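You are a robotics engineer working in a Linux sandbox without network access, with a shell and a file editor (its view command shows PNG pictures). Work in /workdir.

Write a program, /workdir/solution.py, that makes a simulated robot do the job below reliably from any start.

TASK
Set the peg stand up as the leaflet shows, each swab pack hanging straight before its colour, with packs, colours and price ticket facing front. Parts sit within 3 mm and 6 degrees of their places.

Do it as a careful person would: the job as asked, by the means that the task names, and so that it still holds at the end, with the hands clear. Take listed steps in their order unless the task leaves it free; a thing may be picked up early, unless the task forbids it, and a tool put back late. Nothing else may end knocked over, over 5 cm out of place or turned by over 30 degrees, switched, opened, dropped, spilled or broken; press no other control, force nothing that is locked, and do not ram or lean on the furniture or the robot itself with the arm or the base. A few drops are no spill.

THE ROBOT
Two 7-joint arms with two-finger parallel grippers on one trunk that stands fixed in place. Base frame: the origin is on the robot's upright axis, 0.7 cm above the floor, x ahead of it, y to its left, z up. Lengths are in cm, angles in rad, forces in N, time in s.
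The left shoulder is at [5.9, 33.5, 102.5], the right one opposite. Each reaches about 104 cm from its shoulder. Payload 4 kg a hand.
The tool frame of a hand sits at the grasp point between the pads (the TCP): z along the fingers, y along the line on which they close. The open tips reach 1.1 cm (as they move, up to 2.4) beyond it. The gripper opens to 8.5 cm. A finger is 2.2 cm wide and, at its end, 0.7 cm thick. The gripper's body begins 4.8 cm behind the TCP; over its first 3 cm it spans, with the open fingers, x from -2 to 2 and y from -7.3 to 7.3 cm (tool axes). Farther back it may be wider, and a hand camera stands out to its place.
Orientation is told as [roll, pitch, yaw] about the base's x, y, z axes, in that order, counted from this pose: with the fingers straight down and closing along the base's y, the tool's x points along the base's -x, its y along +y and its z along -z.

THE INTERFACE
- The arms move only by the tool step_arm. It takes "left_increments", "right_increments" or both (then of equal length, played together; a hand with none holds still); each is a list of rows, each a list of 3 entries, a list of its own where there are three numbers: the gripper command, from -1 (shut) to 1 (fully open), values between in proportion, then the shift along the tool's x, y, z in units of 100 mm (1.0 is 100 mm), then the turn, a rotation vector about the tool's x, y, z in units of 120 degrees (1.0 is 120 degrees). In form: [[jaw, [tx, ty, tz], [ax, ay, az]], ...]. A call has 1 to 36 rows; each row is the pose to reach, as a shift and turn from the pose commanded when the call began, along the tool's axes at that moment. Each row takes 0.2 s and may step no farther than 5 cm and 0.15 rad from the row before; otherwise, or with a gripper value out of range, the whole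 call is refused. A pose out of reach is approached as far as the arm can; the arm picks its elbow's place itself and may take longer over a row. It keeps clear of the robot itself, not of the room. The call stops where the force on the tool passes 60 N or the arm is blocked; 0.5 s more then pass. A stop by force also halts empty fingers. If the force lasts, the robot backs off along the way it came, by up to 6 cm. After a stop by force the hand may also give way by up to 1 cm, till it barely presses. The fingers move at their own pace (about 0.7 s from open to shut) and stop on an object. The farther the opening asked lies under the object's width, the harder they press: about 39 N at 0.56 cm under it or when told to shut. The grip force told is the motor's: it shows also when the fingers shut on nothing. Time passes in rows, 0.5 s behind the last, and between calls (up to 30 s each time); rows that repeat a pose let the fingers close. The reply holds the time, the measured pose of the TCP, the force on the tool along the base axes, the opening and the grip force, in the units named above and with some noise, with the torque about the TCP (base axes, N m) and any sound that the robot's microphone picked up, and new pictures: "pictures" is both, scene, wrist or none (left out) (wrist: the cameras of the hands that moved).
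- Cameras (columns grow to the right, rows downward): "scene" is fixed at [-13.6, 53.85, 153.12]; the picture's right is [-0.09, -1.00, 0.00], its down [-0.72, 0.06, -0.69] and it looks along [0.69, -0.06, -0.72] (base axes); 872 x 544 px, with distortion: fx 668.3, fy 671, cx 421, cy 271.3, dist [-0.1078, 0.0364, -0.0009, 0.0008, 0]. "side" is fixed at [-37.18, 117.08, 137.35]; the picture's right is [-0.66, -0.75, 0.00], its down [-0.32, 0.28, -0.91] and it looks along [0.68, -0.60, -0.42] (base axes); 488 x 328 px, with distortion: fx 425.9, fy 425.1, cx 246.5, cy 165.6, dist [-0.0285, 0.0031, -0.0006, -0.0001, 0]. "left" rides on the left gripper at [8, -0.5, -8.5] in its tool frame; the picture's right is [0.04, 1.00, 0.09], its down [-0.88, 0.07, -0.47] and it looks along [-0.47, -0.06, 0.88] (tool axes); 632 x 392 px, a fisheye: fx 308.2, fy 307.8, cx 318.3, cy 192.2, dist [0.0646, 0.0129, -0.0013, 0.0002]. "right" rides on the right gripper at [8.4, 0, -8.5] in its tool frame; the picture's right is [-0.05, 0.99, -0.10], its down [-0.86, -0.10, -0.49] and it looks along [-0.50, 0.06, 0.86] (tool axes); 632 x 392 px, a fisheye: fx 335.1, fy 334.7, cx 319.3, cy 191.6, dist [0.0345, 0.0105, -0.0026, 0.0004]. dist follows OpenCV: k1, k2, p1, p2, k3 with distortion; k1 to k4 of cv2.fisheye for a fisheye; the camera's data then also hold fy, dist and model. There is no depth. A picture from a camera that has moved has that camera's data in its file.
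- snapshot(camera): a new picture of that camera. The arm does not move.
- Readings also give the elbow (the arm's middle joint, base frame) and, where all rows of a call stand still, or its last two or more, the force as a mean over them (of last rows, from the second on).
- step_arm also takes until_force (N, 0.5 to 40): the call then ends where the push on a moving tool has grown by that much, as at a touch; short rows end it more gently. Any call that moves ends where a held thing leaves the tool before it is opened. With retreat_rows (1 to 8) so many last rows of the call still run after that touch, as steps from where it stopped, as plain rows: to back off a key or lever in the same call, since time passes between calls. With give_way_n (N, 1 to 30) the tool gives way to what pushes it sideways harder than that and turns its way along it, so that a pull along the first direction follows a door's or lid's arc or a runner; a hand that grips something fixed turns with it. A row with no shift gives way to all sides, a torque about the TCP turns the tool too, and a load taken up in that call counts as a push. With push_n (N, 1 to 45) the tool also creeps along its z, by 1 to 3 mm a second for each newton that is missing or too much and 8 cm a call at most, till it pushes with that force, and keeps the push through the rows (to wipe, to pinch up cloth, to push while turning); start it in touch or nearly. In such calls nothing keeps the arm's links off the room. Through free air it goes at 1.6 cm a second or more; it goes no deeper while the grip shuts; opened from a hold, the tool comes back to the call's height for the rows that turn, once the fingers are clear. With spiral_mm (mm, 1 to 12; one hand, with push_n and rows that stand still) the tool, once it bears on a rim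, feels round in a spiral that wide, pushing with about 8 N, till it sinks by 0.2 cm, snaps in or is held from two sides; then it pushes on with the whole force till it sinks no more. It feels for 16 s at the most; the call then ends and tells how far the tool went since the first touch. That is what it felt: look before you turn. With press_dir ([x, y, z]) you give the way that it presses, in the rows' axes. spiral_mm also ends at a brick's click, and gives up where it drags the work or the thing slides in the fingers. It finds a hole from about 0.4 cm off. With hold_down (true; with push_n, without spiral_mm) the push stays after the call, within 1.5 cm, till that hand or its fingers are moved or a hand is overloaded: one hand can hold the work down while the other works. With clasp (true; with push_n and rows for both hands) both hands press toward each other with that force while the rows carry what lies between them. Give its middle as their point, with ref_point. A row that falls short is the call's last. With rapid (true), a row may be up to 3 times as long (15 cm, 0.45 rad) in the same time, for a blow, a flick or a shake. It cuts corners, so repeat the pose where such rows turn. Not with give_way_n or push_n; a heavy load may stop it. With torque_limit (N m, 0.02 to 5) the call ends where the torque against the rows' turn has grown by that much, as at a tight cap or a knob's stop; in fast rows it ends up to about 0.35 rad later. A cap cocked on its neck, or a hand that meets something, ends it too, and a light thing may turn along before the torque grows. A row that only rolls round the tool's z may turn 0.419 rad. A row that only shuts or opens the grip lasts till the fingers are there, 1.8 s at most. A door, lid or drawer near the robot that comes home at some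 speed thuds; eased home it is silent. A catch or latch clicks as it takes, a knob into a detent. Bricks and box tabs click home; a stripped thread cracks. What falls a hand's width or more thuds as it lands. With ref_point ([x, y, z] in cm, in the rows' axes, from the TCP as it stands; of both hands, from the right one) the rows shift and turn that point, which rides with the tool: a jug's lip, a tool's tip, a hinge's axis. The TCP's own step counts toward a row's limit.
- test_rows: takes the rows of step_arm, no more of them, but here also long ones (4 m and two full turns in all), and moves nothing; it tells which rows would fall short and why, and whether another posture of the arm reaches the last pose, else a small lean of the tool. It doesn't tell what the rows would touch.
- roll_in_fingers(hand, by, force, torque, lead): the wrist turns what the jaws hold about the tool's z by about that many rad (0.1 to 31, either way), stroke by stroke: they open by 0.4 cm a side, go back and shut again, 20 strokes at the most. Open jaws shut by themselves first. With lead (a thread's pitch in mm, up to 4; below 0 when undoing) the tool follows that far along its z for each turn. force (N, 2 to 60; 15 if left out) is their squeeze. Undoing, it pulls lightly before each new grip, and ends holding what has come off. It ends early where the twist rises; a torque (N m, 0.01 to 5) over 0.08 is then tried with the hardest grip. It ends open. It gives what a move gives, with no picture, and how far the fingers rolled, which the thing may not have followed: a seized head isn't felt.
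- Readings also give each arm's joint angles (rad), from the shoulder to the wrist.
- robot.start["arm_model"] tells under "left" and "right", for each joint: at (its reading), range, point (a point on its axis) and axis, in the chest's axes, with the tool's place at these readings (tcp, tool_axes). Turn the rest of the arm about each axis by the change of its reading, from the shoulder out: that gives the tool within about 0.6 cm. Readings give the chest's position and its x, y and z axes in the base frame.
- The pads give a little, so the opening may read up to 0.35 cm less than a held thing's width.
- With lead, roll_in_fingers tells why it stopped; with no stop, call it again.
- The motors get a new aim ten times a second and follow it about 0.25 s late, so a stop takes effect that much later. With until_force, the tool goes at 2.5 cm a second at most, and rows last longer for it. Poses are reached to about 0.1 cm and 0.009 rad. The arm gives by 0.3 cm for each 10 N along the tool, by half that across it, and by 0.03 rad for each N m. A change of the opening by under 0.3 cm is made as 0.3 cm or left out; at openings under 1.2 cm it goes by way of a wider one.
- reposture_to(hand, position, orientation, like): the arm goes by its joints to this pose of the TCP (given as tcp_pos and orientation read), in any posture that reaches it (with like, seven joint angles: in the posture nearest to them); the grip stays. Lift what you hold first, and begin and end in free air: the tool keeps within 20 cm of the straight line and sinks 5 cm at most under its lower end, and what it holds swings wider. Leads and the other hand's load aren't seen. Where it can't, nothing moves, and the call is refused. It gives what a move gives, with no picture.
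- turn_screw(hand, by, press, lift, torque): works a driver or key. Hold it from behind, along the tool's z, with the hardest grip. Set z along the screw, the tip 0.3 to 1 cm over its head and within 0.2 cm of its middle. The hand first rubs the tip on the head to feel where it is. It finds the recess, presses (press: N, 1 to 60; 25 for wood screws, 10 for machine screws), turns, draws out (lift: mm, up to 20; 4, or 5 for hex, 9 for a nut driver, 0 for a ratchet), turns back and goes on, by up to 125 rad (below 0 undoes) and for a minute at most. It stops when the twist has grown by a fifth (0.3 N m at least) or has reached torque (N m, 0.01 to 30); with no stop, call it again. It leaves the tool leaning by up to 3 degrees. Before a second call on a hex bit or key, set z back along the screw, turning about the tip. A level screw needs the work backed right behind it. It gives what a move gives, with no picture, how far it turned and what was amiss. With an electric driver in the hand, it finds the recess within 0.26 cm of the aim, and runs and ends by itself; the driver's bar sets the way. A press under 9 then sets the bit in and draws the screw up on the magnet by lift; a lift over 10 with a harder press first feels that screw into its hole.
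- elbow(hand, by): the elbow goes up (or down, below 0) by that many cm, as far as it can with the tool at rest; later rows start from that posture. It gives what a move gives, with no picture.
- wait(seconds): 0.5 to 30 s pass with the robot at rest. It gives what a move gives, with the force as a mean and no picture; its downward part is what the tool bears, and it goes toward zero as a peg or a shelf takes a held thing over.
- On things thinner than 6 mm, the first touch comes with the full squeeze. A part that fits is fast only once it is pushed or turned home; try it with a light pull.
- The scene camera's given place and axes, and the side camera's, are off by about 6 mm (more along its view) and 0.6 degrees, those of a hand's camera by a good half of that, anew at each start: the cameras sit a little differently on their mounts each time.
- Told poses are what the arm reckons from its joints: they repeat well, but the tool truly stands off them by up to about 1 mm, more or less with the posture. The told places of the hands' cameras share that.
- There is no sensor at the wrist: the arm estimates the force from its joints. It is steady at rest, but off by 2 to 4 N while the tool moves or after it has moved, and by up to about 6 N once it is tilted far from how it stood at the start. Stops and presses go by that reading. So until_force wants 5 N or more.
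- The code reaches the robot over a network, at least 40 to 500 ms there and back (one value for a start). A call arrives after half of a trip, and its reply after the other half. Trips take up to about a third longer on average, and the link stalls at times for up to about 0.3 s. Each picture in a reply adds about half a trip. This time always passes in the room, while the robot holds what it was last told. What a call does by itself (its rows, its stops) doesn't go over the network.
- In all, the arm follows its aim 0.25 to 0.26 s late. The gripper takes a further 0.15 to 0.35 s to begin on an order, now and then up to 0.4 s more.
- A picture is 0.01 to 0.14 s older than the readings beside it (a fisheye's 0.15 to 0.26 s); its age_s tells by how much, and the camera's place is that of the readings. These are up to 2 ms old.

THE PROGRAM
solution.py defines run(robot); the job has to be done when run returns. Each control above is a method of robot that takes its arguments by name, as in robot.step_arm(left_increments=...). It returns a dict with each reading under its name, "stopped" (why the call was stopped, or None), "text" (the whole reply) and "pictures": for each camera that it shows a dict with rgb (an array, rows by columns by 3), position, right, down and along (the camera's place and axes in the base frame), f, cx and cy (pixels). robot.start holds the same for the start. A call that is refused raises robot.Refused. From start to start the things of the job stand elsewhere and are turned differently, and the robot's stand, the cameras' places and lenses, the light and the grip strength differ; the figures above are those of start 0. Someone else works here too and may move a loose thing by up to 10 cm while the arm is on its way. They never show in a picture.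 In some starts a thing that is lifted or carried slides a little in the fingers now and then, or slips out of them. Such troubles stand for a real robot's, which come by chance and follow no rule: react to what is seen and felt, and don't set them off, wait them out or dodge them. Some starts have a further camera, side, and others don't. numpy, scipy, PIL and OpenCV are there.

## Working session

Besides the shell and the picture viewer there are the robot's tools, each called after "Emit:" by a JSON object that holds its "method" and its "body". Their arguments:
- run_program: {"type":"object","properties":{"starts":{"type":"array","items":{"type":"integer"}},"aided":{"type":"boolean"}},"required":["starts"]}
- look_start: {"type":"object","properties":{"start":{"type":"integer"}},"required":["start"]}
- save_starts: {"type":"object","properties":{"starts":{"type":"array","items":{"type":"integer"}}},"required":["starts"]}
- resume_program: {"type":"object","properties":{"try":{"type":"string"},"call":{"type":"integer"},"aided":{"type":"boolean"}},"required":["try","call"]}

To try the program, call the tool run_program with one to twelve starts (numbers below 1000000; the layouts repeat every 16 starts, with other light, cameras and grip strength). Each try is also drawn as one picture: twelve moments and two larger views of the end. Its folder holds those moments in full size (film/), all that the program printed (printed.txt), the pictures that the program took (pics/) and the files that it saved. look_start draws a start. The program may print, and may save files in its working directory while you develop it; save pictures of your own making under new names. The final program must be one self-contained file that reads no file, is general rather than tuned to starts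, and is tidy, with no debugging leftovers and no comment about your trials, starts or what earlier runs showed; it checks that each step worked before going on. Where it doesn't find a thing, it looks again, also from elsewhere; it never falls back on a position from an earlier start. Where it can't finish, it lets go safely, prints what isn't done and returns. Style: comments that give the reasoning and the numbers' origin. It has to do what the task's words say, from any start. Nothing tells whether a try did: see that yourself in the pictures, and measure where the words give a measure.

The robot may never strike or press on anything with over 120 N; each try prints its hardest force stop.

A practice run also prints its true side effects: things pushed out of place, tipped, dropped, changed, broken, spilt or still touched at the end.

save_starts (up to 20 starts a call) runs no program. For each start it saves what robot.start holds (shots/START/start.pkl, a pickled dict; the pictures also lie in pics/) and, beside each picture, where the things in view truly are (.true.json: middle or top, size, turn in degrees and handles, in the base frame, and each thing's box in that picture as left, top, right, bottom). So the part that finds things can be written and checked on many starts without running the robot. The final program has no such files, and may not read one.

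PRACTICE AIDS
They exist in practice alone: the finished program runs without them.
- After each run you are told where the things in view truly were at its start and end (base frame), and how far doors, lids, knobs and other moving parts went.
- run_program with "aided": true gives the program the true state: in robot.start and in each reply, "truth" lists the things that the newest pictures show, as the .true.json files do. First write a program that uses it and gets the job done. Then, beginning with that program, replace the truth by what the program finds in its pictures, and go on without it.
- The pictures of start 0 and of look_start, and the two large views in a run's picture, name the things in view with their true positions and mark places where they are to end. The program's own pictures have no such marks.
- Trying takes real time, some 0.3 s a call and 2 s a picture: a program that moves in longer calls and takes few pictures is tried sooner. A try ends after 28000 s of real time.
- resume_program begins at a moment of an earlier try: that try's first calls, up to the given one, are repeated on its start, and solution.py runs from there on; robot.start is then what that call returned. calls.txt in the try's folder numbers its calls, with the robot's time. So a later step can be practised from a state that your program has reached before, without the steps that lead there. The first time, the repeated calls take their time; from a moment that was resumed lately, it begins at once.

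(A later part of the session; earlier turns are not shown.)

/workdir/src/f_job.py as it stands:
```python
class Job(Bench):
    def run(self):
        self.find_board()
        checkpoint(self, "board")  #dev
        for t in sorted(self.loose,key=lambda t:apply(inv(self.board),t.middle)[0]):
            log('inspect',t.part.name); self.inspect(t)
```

View /workdir/tmp/a.jpg

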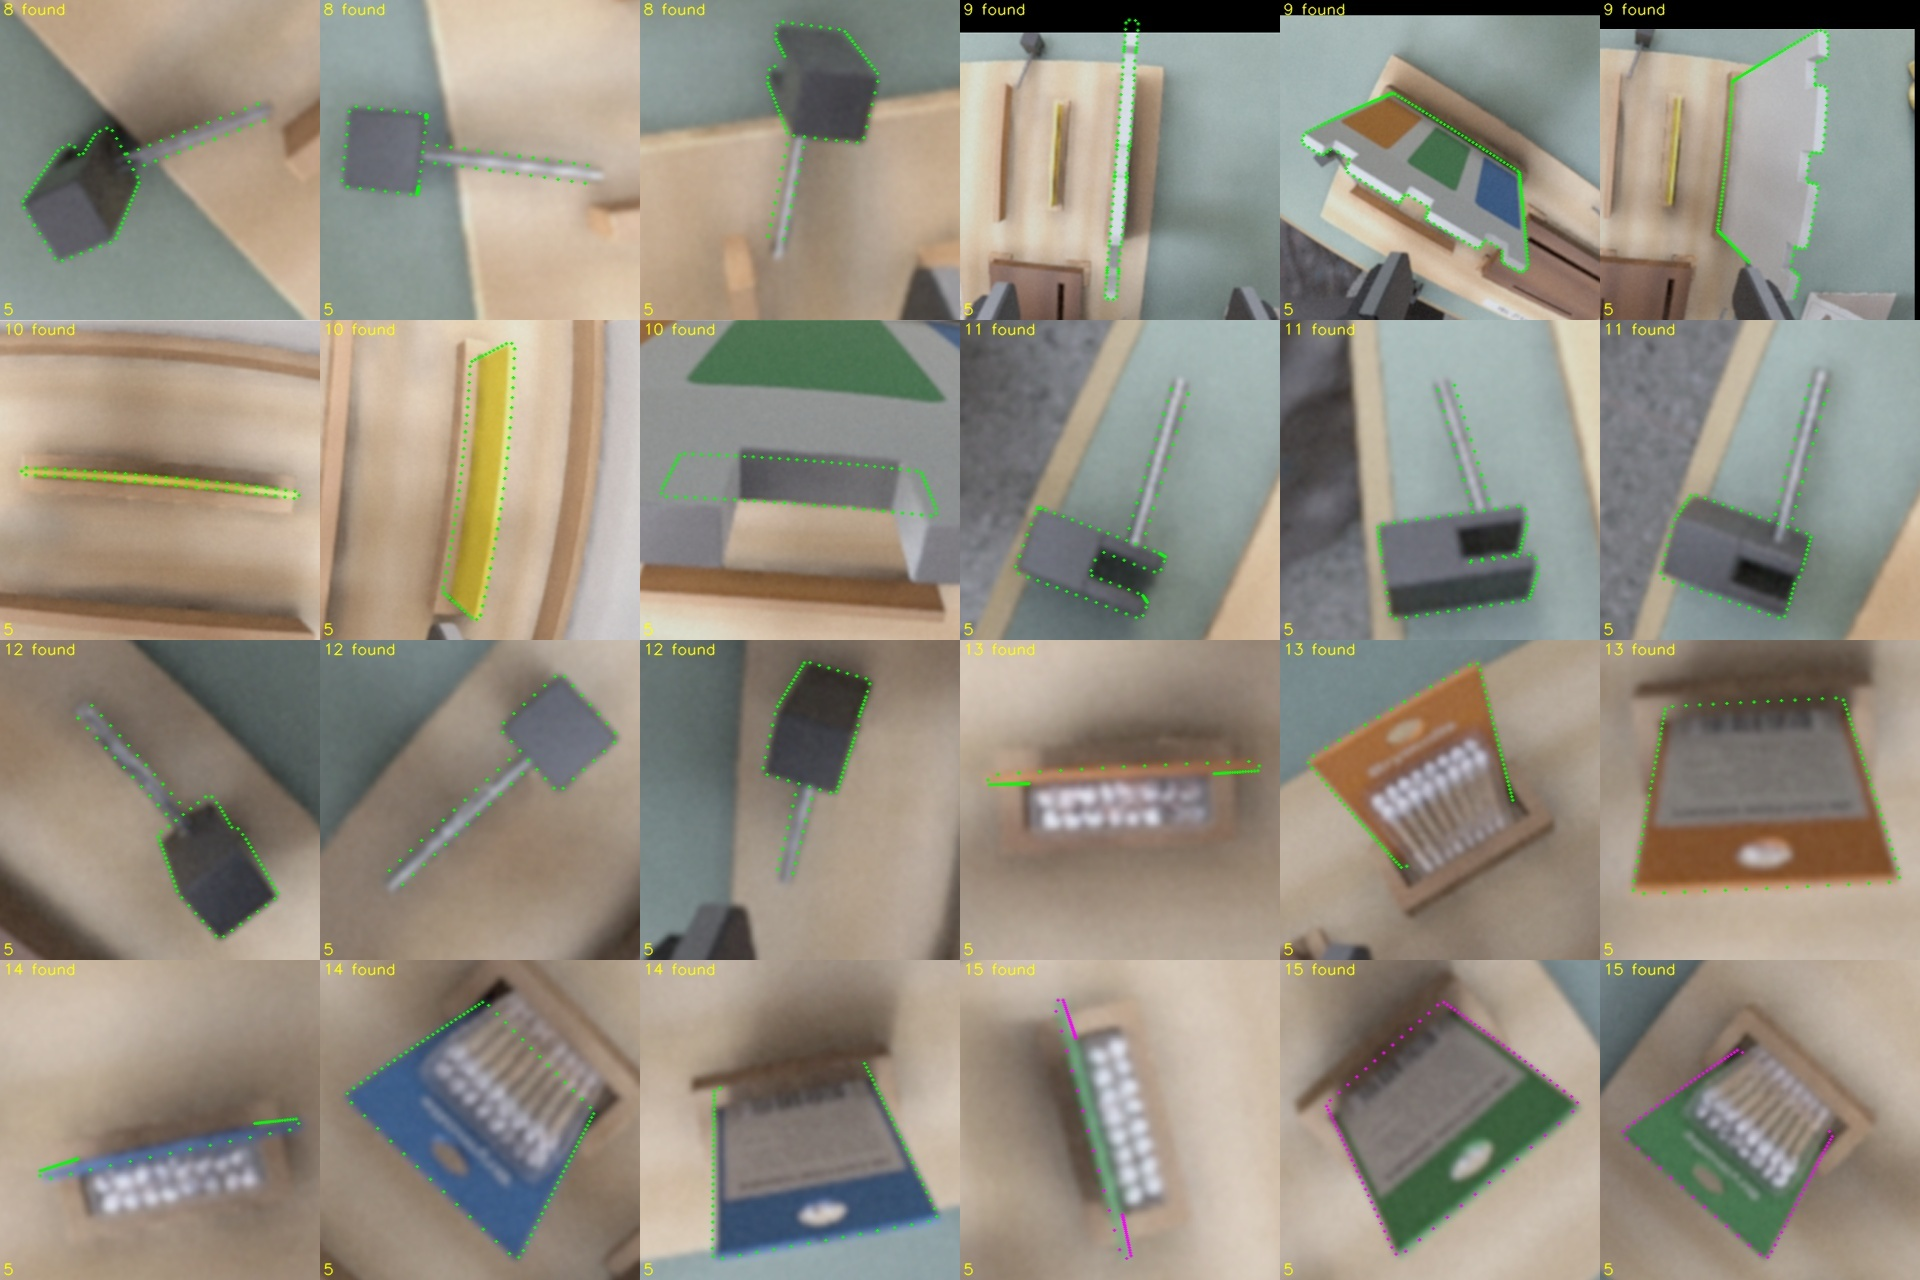

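```bash
cd /workdir && cat mk.sh && cat src/a_geom.py src/b_models.py
```

```text
cd /workdir; cat src/a_geom.py src/b_models.py src/c_vision.py src/c_fit.py src/c_find.py src/d_arm.py src/e_bench.py src/f_job.py > tmp/all.py
(cat tmp/all.py; echo "RESUME='$1'"; cat src/z_dev.py) > tmp/lib.py; cp tmp/lib.py solution.py
import contextlib
import itertools

import cv2
import numpy as np
from scipy import ndimage
from scipy.spatial.transform import Rotation

# ---------------------------------------------------------------- geometry
# Poses are 4 x 4 matrices, lengths are in cm and angles in rad.

X, Y, Z = np.eye(3)
inv = np.linalg.inv
norm = np.linalg.norm


def unit(v):
    return v / (norm(v, axis=-1, keepdims=True) + 1e-12)


def pose(place=(0, 0, 0), axes=np.eye(3)):
    T = np.eye(4)
    T[:3, :3], T[:3, 3] = axes, place
    return T


def shift(x=0.0, y=0.0, z=0.0):
    return pose((x, y, z))


def turn(vector, about=(0, 0, 0)):
    """The turn by a rotation vector about a point."""
    R = cv2.Rodrigues(np.array(vector, float))[0]
    return pose(about - R @ about, R)


def nudge(v):
    """The pose of six numbers: a shift and a rotation vector."""
    return pose(v[:3]) @ turn(v[3:6])


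def rotvec(T):
    return Rotation.from_matrix(T[:3, :3]).as_rotvec()


def apply(T, points):
    return np.asarray(points, float) @ T[:3, :3].T + T[:3, 3]


def heading(v):
    return np.arctan2(v[1], v[0])


def level(angle):
    """The level unit vector with this heading."""
    return np.array([np.cos(angle), np.sin(angle), 0.0])


def wrap(angle):
    return (angle + np.pi) % (2 * np.pi) - np.pi


def frame(place, z, x):
    """The pose with this z axis and its x axis as near as can be to x."""
    z = unit(np.asarray(z, float))
    x = unit(x - z * (z @ x))
    return pose(place, np.c_[x, np.cross(z, x), z])


def between(A, B, step, angle):
    """Poses on the straight way from A (left out) to B, at most step and angle apart."""
    way, spin = B[:3, 3] - A[:3, 3], rotvec(inv(A) @ B)
    n = int(max(norm(way) / step, norm(spin) / angle)) + 1
    return [pose(way * k / n) @ A @ turn(spin * k / n) for k in range(1, n + 1)]


class Boxes:
    """A set of oriented boxes: the poses of their middles, and their half sizes."""

    def __init__(self, poses, halves):
        self.poses, self.halves = np.reshape(poses, (-1, 4, 4)), np.reshape(halves, (-1, 3))

    @staticmethod
    def spanning(*spans):
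        """Each span is (x from, x to, y from, y to, z from, z to)."""
        spans = np.reshape(spans, (-1, 3, 2))
        return Boxes([pose(m) for m in spans.mean(2)], np.ptp(spans, axis=2) / 2)

    def __add__(self, other):
        return Boxes(np.r_[self.poses, other.poses], np.r_[self.halves, other.halves])

    def at(self, T):
        return Boxes(T @ self.poses, self.halves)

    def grown(self, by):
        return Boxes(self.poses, self.halves + by)

    def corners(self):
        signs = np.array(list(itertools.product((-1, 1), repeat=3)))
        return np.concatenate([apply(T, signs * h) for T, h in zip(self.poses, self.halves)])

    def hold(self, points):
        """Which points lie in a box."""
        local = (np.asarray(points) - self.poses[:, None, :3, 3]) @ self.poses[:, :3, :3]
        return (abs(local) <= self.halves[:, None]).all(2).any(0)

    def edges(self, step):
        """Points on the outer edges of the whole, each with its line and its two faces' normals."""
        for (T, half), i, signs in itertools.product(zip(self.poses, self.halves), range(3),
                                                     itertools.product((-1, 1), repeat=2)):
            faces = np.delete(T[:3, :3].T, i, 0) * np.c_[[*signs]]
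            n = int(2 * half[i] / step) + 1
            for t in np.linspace(-half[i], half[i], 2 * n + 1)[1::2]:
                point = T[:3, 3] + np.delete(half, i) @ faces + t * T[:3, i]
                if not self.hold(point + 0.001 * np.array([(1, 1), (1, -1), (-1, 1)]) @ faces).any():
                    yield point, T[:3, i], faces

    def gap(self, other):
        """The least room between two sets, by separating axes; below 0 where they overlap."""
        if not len(self.poses) or not len(other.poses):
            return np.inf
        a, b = np.broadcast_arrays(self.poses[:, None, :3, :3].swapaxes(2, 3),
                                   other.poses[None, :, :3, :3].swapaxes(2, 3))
        crossed = np.cross(a[:, :, :, None], b[:, :, None]).reshape(*a.shape[:2], 9, 3)
        # The small addend gives parallel edges, which have no cross product, a valid axis.
        axes = np.concatenate([a, b, unit(crossed + 1e-6)], axis=2)
        apart = other.poses[None, :, :3, 3] - self.poses[:, None, :3, 3]
        room = (abs(axes @ apart[..., None])[..., 0]
                - (abs(axes @ a.swapaxes(2, 3)) * self.halves[:, None, None]).sum(3)
                - (abs(axes @ b.swapaxes(2, 3)) * other.halves[None, :, None]).sum(3))
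        return room.max(2).min()

    def hide(self, points, eye):
        """Which points have a box between them and the eye."""
        axes, middles = self.poses[:, :3, :3], self.poses[:, None, :3, 3]
        start, way = (points - middles) @ axes, (eye - points) @ axes + 1e-12
        ends = np.stack([(s * self.halves[:, None] - start) / way for s in (-1, 1)])
        enter, leave = ends.min(0).max(2), ends.max(0).min(2)
        return (np.maximum(enter, 0) < np.minimum(leave, 1)).any(0)


NO_BOXES = Boxes([], [])


class Failed(Exception):
    """A step did not work; the text says what was seen or felt."""


# ---------------------------------------------------------------- the kit
# Sizes are measured on the kit at full size; a kit may be some percent smaller throughout.
# A part's frame has its origin amid its underside, its front toward -y and z up. The board's
# frame is that of the foot, which lies between stops amid the board.

FOOT_TOP, BOARD_THICKNESS = 2.6, 0.9
PANEL_Y, TICKET_Y = 3.5, -4.8           # the middles of the two slots
NOTCHES = (-6.6, 0.0, 6.6)
NOTCH_FLOOR, HOOK_SLOT = 17.4, 1.8      # over the panel's and the hook's underside
PEG = np.array([(0, -0.94, 0.9), (0, -5.95, 1.25)])     # root and tip
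PEG_RADIUS, PACK_HOLE = 0.25, 9.9
COLOURS = ("blue", "green", "orange")
QUARTER = np.pi / 2


class Part:
    """A thing made of boxes in one or more paints, with points along its edges.

    stances are the turns in which it may rest, each with the height at which its paint shows best.
    """

    def __init__(self, name, scale, step, stances=(), peg=False, clear=(), bare=0, **spans):
        self.name, self.paint = name, next(iter(spans))
        painted = {paint: Boxes.spanning(*np.multiply(s, scale)) for paint, s in spans.items()}
        self.boxes = self.solid = sum(painted.values(), Boxes.spanning(*np.multiply(clear, scale)))
        edges = [(*edge, 0.0, paint) for paint in painted for edge in painted[paint].edges(step)]
        if peg:
            root, tip = PEG * scale
            edges += [(p, side * unit(tip - root), side * np.array([X, Z]), PEG_RADIUS * scale, "steel")
                      for p in np.linspace(root, tip, 14)[1:-1] for side in (-1, 1)]
            self.solid += Boxes(frame((root + tip) / 2, tip - root, X),
                                [PEG_RADIUS] * 2 + [norm(tip - root) / 2])
        self.points, self.along, self.faces, self.radius, self.paints = map(np.array, zip(*edges))
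        self.bare = self.points[:, 2] >= bare * scale
        self.size = np.ptp(self.boxes.corners(), axis=0)
        self.middle = Z * self.size[2] / 2
        self.stances = [(self.resting(turn(spin)), height * scale) for spin, height in stances]

    def resting(self, spin):
        """The pose with this turn, the middle over the origin and the lowest corner level with it."""
        T = spin @ pose(-self.middle)
        return shift(z=-self.solid.at(T).corners()[:, 2].min()) @ T

    def outline(self, eye):
        """Points on the outlines seen from there, their lines, their ways outward, their paints."""
        sight = eye - self.points
        rounded = self.radius > 0
        outward = np.where(rounded[:, None], unit(np.cross(self.along, sight)), self.faces.sum(1))
        points = self.points + outward * self.radius[:, None]
        seen = rounded | ((self.faces @ sight[..., None] > 0).sum((1, 2)) == 1)
        # An edge counts only if the line of sight grazes it and meets the part nowhere else.
        seen &= ~self.boxes.hide(points + 0.04 * outward - sight, eye)
        return points[seen], self.along[seen], outward[seen], self.paints[seen]


class Kit:
    """The parts, and the fittings of the board, at one scale."""

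    def __init__(self, scale):
        self.scale = scale
        on_top = (FOOT_TOP, FOOT_TOP + 0.01)
        self.foot = Part("foot", scale, 0.9, brown=[(-11, 11, -6, 6, 0, FOOT_TOP)],
                         slot=[(-9.54, 9.54, PANEL_Y - 0.44, PANEL_Y + 0.44, *on_top),
                               (-6.04, 6.04, TICKET_Y - 0.19, TICKET_Y + 0.19, *on_top)])
        teeth = np.r_[-9.5, np.add.outer(NOTCHES, (-1.05, 1.05)).ravel(), 9.5].reshape(-1, 2)
        self.panel = Part("panel", scale, 0.5, [(0 * X, 16.5)], bare=3,
                          white=[(-9.5, 9.5, -0.4, 0.4, 0, NOTCH_FLOOR)]
                          + [(*x, -0.4, 0.4, NOTCH_FLOOR, 19) for x in teeth])
        self.hook = Part("hook", scale, 0.3, peg=True,
                         stances=[(QUARTER * v, 1.4) for v in (0 * X, Y, -Y, -X, 2 * X)],
                         black=[(-1, 1, -0.94, 0.94, HOOK_SLOT, 3.8), (-1, 1, 0.44, 0.94, 0, HOOK_SLOT),
                                (-1, 1, -0.94, -0.44, 0, HOOK_SLOT)])
        self.packs = {colour: Part(colour + " pack", scale, 0.4, [(0 * X, 9.7)], bare=8.6,
                                   clear=[(-2.2, 2.2, -1.5, -0.1, 0.4, 8.2)],
                                   **{colour: [(-2.8, 2.8, -0.1, 0.1, 0, 11.2)]}) for colour in COLOURS}
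        self.ticket = Part("ticket", scale, 0.4, [(0 * X, 2.8)], bare=1.5,
                           yellow=[(-6, 6, -0.15, 0.15, 0, 4)])
        # Middle, half size and height of: the racks of panel and ticket, the hooks' rail, the
        # packs' holders and the stops round the foot.
        fittings = [(-25, 9.5, 10.3, 1.15, 2), (-25, 2, 6.8, 0.95, 1.2), (-25, -5, 8.5, 0.4, 2.6),
                    (19, 6.8, 3.6, 1.55, 2), (19, -8.2, 3.6, 1.55, 2), (30.5, -0.7, 3.6, 1.55, 2),
                    (0, 0, 11.9, 6.9, 0.7)]
        self.fittings = self.foot.boxes + Boxes.spanning(
            *scale * np.array([(x - a, x + a, y - b, y + b, 0, h) for x, y, a, b, h in fittings]))
        # Behind the board stands the leaflet, leaning back by 20 degrees.
        self.leaflet = Boxes.spanning((-20, 50, 0, 9, 0, 29)).at(shift(y=19) @ turn(-0.35 * X))
        self.ground = Boxes.spanning(scale * np.array([-37, 37, -14, 14, -5, 0]),
                                     (-200, 200, -30, 200, -50, -BOARD_THICKNESS * scale))

    def named(self, name):
        return next(part for part in (self.panel, self.hook, self.ticket, *self.packs.values()) if part.name == name)

    def floor(self, points):
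        """The height of the bench, the board or the foot under these points of the board's frame."""
        x, y = abs(np.moveaxis(points, -1, 0)[:2]) / self.scale
        return self.scale * (FOOT_TOP * ((x < 11) & (y < 6)) - BOARD_THICKNESS * ((x > 37) | (y > 14)))
```

```bash
cd /workdir && cat src/c_vision.py src/c_fit.py src/c_find.py
```

```text
# ---------------------------------------------------------------- pictures


def sample(image, pixels):
    """The image's values at these pixels (..., 2)."""
    flat = pixels.reshape(len(pixels), -1, 2).astype(np.float32)
    values = cv2.remap(image, flat, None, cv2.INTER_LINEAR)
    return values.reshape(pixels.shape[:-1] + image.shape[2:])


class View:
    """A picture with its lens and the camera's pose; a hand's picture also has the tool's."""

    def __init__(self, picture, tool=None, opening=None):
        self.rgb = cv2.GaussianBlur(np.asarray(picture["rgb"], np.float32), (0, 0), 0.7)
        left, _, right = np.linalg.svd(np.c_[picture["right"], picture["down"], picture["along"]])
        self.told = pose(picture["position"], left @ right)
        self.focal = np.array([picture["f"], picture.get("fy", picture["f"])])
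        self.centre = np.array([picture["cx"], picture["cy"]])
        self.dist = np.array(picture.get("dist", np.zeros(5)))
        self.fisheye = picture.get("model") == "fisheye"
        self.tool = tool
        self.fingers = NO_BOXES if tool is None else finger_boxes(opening).at(tool)
        self.correct(np.eye(4), (200, 200, 200))

    def correct(self, mount, white):
        """Take in how the camera truly sits, and the colour in which it shows white paper."""
        self.camera, self.white, self.maps = self.told @ mount, np.float32(white), {}
        return self

    def lens(self, points):
        """The pixels of points that are given in the camera's frame."""
        x, y, z = np.moveaxis(points, -1, 0)
        k = self.dist
        if self.fisheye:
            r = np.hypot(x, y) + 1e-9
            t = np.minimum(np.arctan2(r, z), 1.5)
            gain = t * (1 + t * t * (k[0] + t * t * (k[1] + t * t * (k[2] + t * t * k[3])))) / r
            flat = x * gain, y * gain
        else:
            x, y = x / np.maximum(z, 1), y / np.maximum(z, 1)
            r2 = np.minimum(x * x + y * y, 1.5)     # the polynomial holds only over the picture
            gain = 1 + r2 * (k[0] + r2 * (k[1] + r2 * k[4])) + 2 * (k[2] * y + k[3] * x)
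            flat = x * gain + k[3] * r2, y * gain + k[2] * r2
        return np.stack(flat, -1) * self.focal + self.centre

    def pixels(self, points):
        return self.lens(apply(inv(self.camera), points))

    def shows(self, pixels, border=3):
        size = np.array(self.rgb.shape[1::-1])
        return ((pixels > border) & (pixels < size - 1 - border)).all(-1)

    def likeness(self, paint):
        if paint not in self.maps:
            self.maps[paint] = likeness(self.rgb * 200 / self.white, paint).astype(np.float32)
        return self.maps[paint]

    def paint_at(self, paint, points):
        """Two numbers for each point: its likeness to the paint and 1, or zeros if it is unseen."""
        if (paint, "seen") not in self.maps:
            seen = np.ones(self.rgb.shape[:2], np.float32)
            for corners in self.pixels(self.fingers.corners()).reshape(-1, 8, 2):
                cv2.fillConvexPoly(seen, cv2.convexHull(corners.astype(np.int32)), 0)
            self.maps[paint, "seen"] = np.dstack([self.likeness(paint) * seen, seen])
        return sample(self.maps[paint, "seen"], self.pixels(points))


def plane(T, xs, ys):
    """The points of a grid in T's x-y plane, as rows (y) by columns (x)."""
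    x, y = np.meshgrid(xs, ys)
    return apply(T, np.stack([x, y, 0 * x], -1))


def tints(rgb):
    """Logarithms of red over green and of green over blue: shade and exposure drop out."""
    logs = np.log(rgb + 6)
    return logs[..., :2] - logs[..., 1:]


def likeness(rgb, paint):
    """How much these colours, with white paper at 200, look like a paint (about 0 to 1).

    The limits lie between the tints measured on the parts and on what is round them: wood at
    (0.10, 0.21), the foot at (0.30, 0.14), the bench at (-0.18, 0.03), all greys near zero.
    """
    def ramp(value, none, full):
        return ((value - none) / (full - none)).clip(0, 1)

    red, yellow = np.moveaxis(tints(rgb), -1, 0)
    light = np.log((rgb.mean(-1) + 6) / 160)        # zero for the wood
    tinge = np.hypot(red + 0.015, yellow + 0.025)
    return {
        "brown": lambda: -np.log(rgb[..., 1] + 10),
        "slot": lambda: -np.log(rgb[..., 0] + 10),
        "white": lambda: ramp(tinge, 0.17, 0.05) * ramp(light, -1.3, -0.4),
        "steel": lambda: ramp(tinge, 0.17, 0.05) * ramp(light, -1.2, -0.5),
        # Deep shade takes on the tint of what lights it, so the darker, the more tinge is allowed.
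        "black": lambda: ramp(light, 0.1, -1.1) * ramp(tinge + 0.2 * np.minimum(light + 0.6, 0),
                                                      0.24, 0.12),
        "blue": lambda: ramp(yellow, -0.1, -0.35) * ramp(red, -0.05, -0.25),
        "green": lambda: ramp(yellow - red, 0.35, 0.8) * ramp(red, -0.1, -0.3),
        "orange": lambda: ramp(yellow + red, 0.55, 1.0) * ramp(red, 0.2, 0.35),
        "yellow": lambda: ramp(yellow - 1.5 * red, 0.12, 0.5) * ramp(abs(red - 0.11), 0.28, 0.17),
    }[paint]()


def rough_boards(views, shoulder, heights):
    """Likely poses of the board, best first: a dark red foot amid pale wood on a green bench.

    Each picture is laid flat at each height and correlated with that pattern of tints, which a
    colour cast doesn't change. The pictures agree only at the true height.
    """
    cell = 1.5
    grid = np.arange(-110, 110, cell)
    x, y = abs(np.array(np.meshgrid(np.arange(-28, 29) * cell, np.arange(-12, 13) * cell)))
    wood, foot = (x < 35.5) & (y < 13.5), (x < 10.6) & (y < 5.8)
    pattern = np.float32([(-0.25, 0.15), (0.18, 0.40), (0.50, 0.20)])[wood * 1 + foot]
    pattern -= pattern.mean((0, 1))
    found = []
    for z in heights:
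        flat = pose((*shoulder[:2], z))
        layers = []
        for view in views:
            pixels = view.pixels(plane(flat, grid, grid))
            tint = tints(cv2.blur(view.rgb, (5, 5)))
            layers.append(sample((tint - np.median(tint, (0, 1))).clip(-0.7, 0.7), pixels))
        merged = np.mean(layers, 0)
        for yaw in np.radians(np.arange(0, 180, 3)):
            turned = sample(merged, (plane(turn(yaw * Z), grid, grid)[..., :2] - grid[0]) / cell)
            score = cv2.matchTemplate(turned, pattern, cv2.TM_CCORR)
            _, best, _, (col, row) = cv2.minMaxLoc(score)
            T = flat @ turn(yaw * Z) @ shift(grid[col + 28], grid[row + 12])
            # The pattern is the same both ways round; the stand's front is toward the robot.
            found.append((best, T if apply(inv(T), shoulder)[1] < 0 else T @ turn(np.pi * Z)))
    return [T for _, T in sorted(found, key=lambda f: -f[0])]


def trace(part, T, view, reach, others):
    """Look for the part's outline up to reach pixels to either side of where it is expected.

    Gives the outline's points that were found, the normals there, the pixels at which they were
    found, and how many points should have shown.
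    """
    eye = view.camera[:3, 3]
    points, along, outward, paints = part.outline(apply(inv(T), eye))
    pixels, ahead, beside = (view.pixels(apply(T, points + 0.01 * d)) for d in (0, along, outward))
    clear = view.shows(pixels) & ~(others + view.fingers).hide(apply(T, points), eye)
    if not clear.any():
        return points[clear], pixels[clear], pixels[clear], 0
    tangent = unit(ahead - pixels)
    normal = tangent[:, ::-1] * (1, -1)
    normal *= np.sign((normal * (beside - pixels)).sum(1, keepdims=True))
    steps = np.arange(-reach - 2, reach + 2.1, 0.5)
    lines = pixels[:, None] + normal[:, None] * steps[:, None]
    colour = np.sqrt(sum(sample(view.rgb, lines + k * tangent[:, None]) for k in (-1, 0, 1)) / 3)
    like = np.zeros(lines.shape[:2])
    for paint in set(paints):
        like[paints == paint] = sample(view.likeness(paint), lines[paints == paint])
    # An outline is a step in colour (over 2 px) at which the part's paint ends (over 4 px).
    step = norm(colour[:, 6:-2] - colour[:, 2:-6], axis=2) * view.shows(lines[:, 4:-4])
    ends = (like[:, :-8] - like[:, 8:]).clip(0, 0.5)
    peak = (step[:, 1:-1] >= step[:, :-2]) & (step[:, 1:-1] > step[:, 2:])
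    merit = (np.minimum(step, 3) * ends * np.exp(-(steps[4:-4] / reach) ** 2))[:, 1:-1] * peak
    rows, best = np.arange(len(points)), merit.argmax(1) + 1
    before, at, after = (step[rows, best + k] for k in (-1, 0, 1))
    offset = steps[best + 4] + 0.25 * (after - before) / np.maximum(2 * at - before - after, 1e-6)
    found = clear & (merit.max(1) > 0.03)
    return points[found], normal[found], (pixels + normal * offset[:, None])[found], clear.sum()


def fit(part, views, place, doubt, reaches, others=NO_BOXES, mount=None):
    """Fit the numbers x of the pose place(x) to the part's outlines in the views.

    x starts at zero, give or take doubt. With mount(x) the camera's mount is fitted too. Gives x
    and the share of the outline that lies within 1.2 px of an edge in the pictures.
    """
    x, doubt = np.zeros(len(doubt)), np.array(doubt, float)

    def errors(x):
        T, out = place(x), []
        for view, (points, normal, pixels, _) in zip(views, traces):
            if mount:
                view.camera = view.told @ mount(x)
            out.append(((view.pixels(apply(T, points)) - pixels) * normal).sum(1))
        return np.concatenate(out)

    for reach in reaches:
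        traces = [trace(part, place(x), view, reach, others) for view in views]
        slopes = np.array([errors(x + d) - errors(x) for d in 1e-5 * np.eye(len(x))]) / 1e-5
        for spread in np.maximum(reach * np.array([0.5, 0.3, 0.2, 0.15, 0.15]), 0.4):
            error = errors(x)
            # Cauchy's weights drop outliers; some five points in a row err alike and count as one.
            weighted = slopes / (spread ** 2 + error ** 2) / 5
            x = x - np.linalg.solve(weighted @ slopes.T + np.diag(doubt ** -2),
                                    weighted @ error + x / doubt ** 2)
        error = errors(x)
    return x, (abs(error) < 1.2).sum() / max(sum(t[3] for t in traces), 10)


def cover(part, views, poses):
    """For each pose: how much more of the part's paints lies just inside its edges than outside."""
    scores = []
    for paint in sorted(set(part.paints)):
        some = np.flatnonzero((part.paints == paint) & part.bare)
        some = some[np.linspace(0, len(some) - 1, min(len(some), 36)).astype(int)]
        outward = part.faces[some].sum(1)
        inset = np.minimum(0.3, part.size / 2) * (part.radius[some, None] == 0)
        probes = np.r_[part.points[some] - inset * outward, part.points[some] + 0.7 * outward]
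        points = (probes @ poses[:, :3, :3].swapaxes(1, 2) + poses[:, None, :3, 3])
        sums = sum(view.paint_at(paint, points) for view in views).reshape(len(poses), 2, -1, 2).sum(2)
        inside, outside = (sums[..., 0] / (sums[..., 1] + 0.3 * len(some))).T
        scores.append(inside - outside)
    return np.mean(scores, 0)


def spots(paint, views, points, cell, most):
    """The grid points at which all views show the paint, while the surroundings don't."""
    like, seen = np.moveaxis([view.paint_at(paint, points) for view in views], -1, 0)
    agreed = (np.sqrt(like).sum(0) / (seen.sum(0) + 0.3)) ** 2 * (seen.sum(0) > 1.5)
    blob = ndimage.gaussian_filter(agreed, 0.6 / cell) - ndimage.gaussian_filter(agreed, 2.5 / cell)
    peaks = (blob == ndimage.maximum_filter(blob, int(3 / cell))) & (blob > max(0.02, blob.max() / 4))
    return points[peaks][np.argsort(-blob[peaks])[:most]]


def search(part, views, T, rise):
    """The best covered pose near T, turned any way about the vertical.

    A climb starts from each of many headings and takes ever smaller random steps, of which it
    keeps the best; the worse climbs drop out on the way.
    """
    random = np.random.default_rng(0)
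    middle = apply(T, part.middle)
    poses = np.array([turn(a * Z, middle) for a in np.radians(np.arange(0, 360, 8))]) @ T @ pose(part.middle)
    for wide, keep in ((0.6, 45), (0.45, 45), (0.3, 25), (0.25, 12), (0.2, 6), (0.15, 3), (0.1, 2),
                       (0.1, 1), (0.05, 1), (0.05, 1)):
        tries = np.repeat(poses, 20, 0)
        noise = wide * random.normal(size=(len(tries), 5)) * (np.arange(len(tries)) % 20 > 0)[:, None]
        tries[:, :3, :3] = Rotation.from_rotvec(0.2 * noise[:, 3:4] * Z).as_matrix() @ tries[:, :3, :3]
        tries[:, :3, 3] += noise[:, :3] * (1, 1, rise) + noise[:, 4:] * tries[:, :3, 0] * (part.size[0] / 2 - 1)
        score = cover(part, views, tries @ pose(-part.middle)).reshape(-1, 20)
        best = 20 * np.arange(len(poses)) + score.argmax(1)
        poses = tries[best[np.argsort(-score.max(1))[:keep]]]
    return poses[0] @ pose(-part.middle)


def refine(part, views, T, others, doubt, about=(0, 0, 0), reaches=(8, 5, 3, 2)):
    """T fitted to the part's outlines, and the share of them that fits."""
    def place(x):
        return T @ pose(x[:3]) @ turn(x[3:], about)

    x, share = fit(part, views, place, doubt, reaches, others)
    return place(x), share
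```

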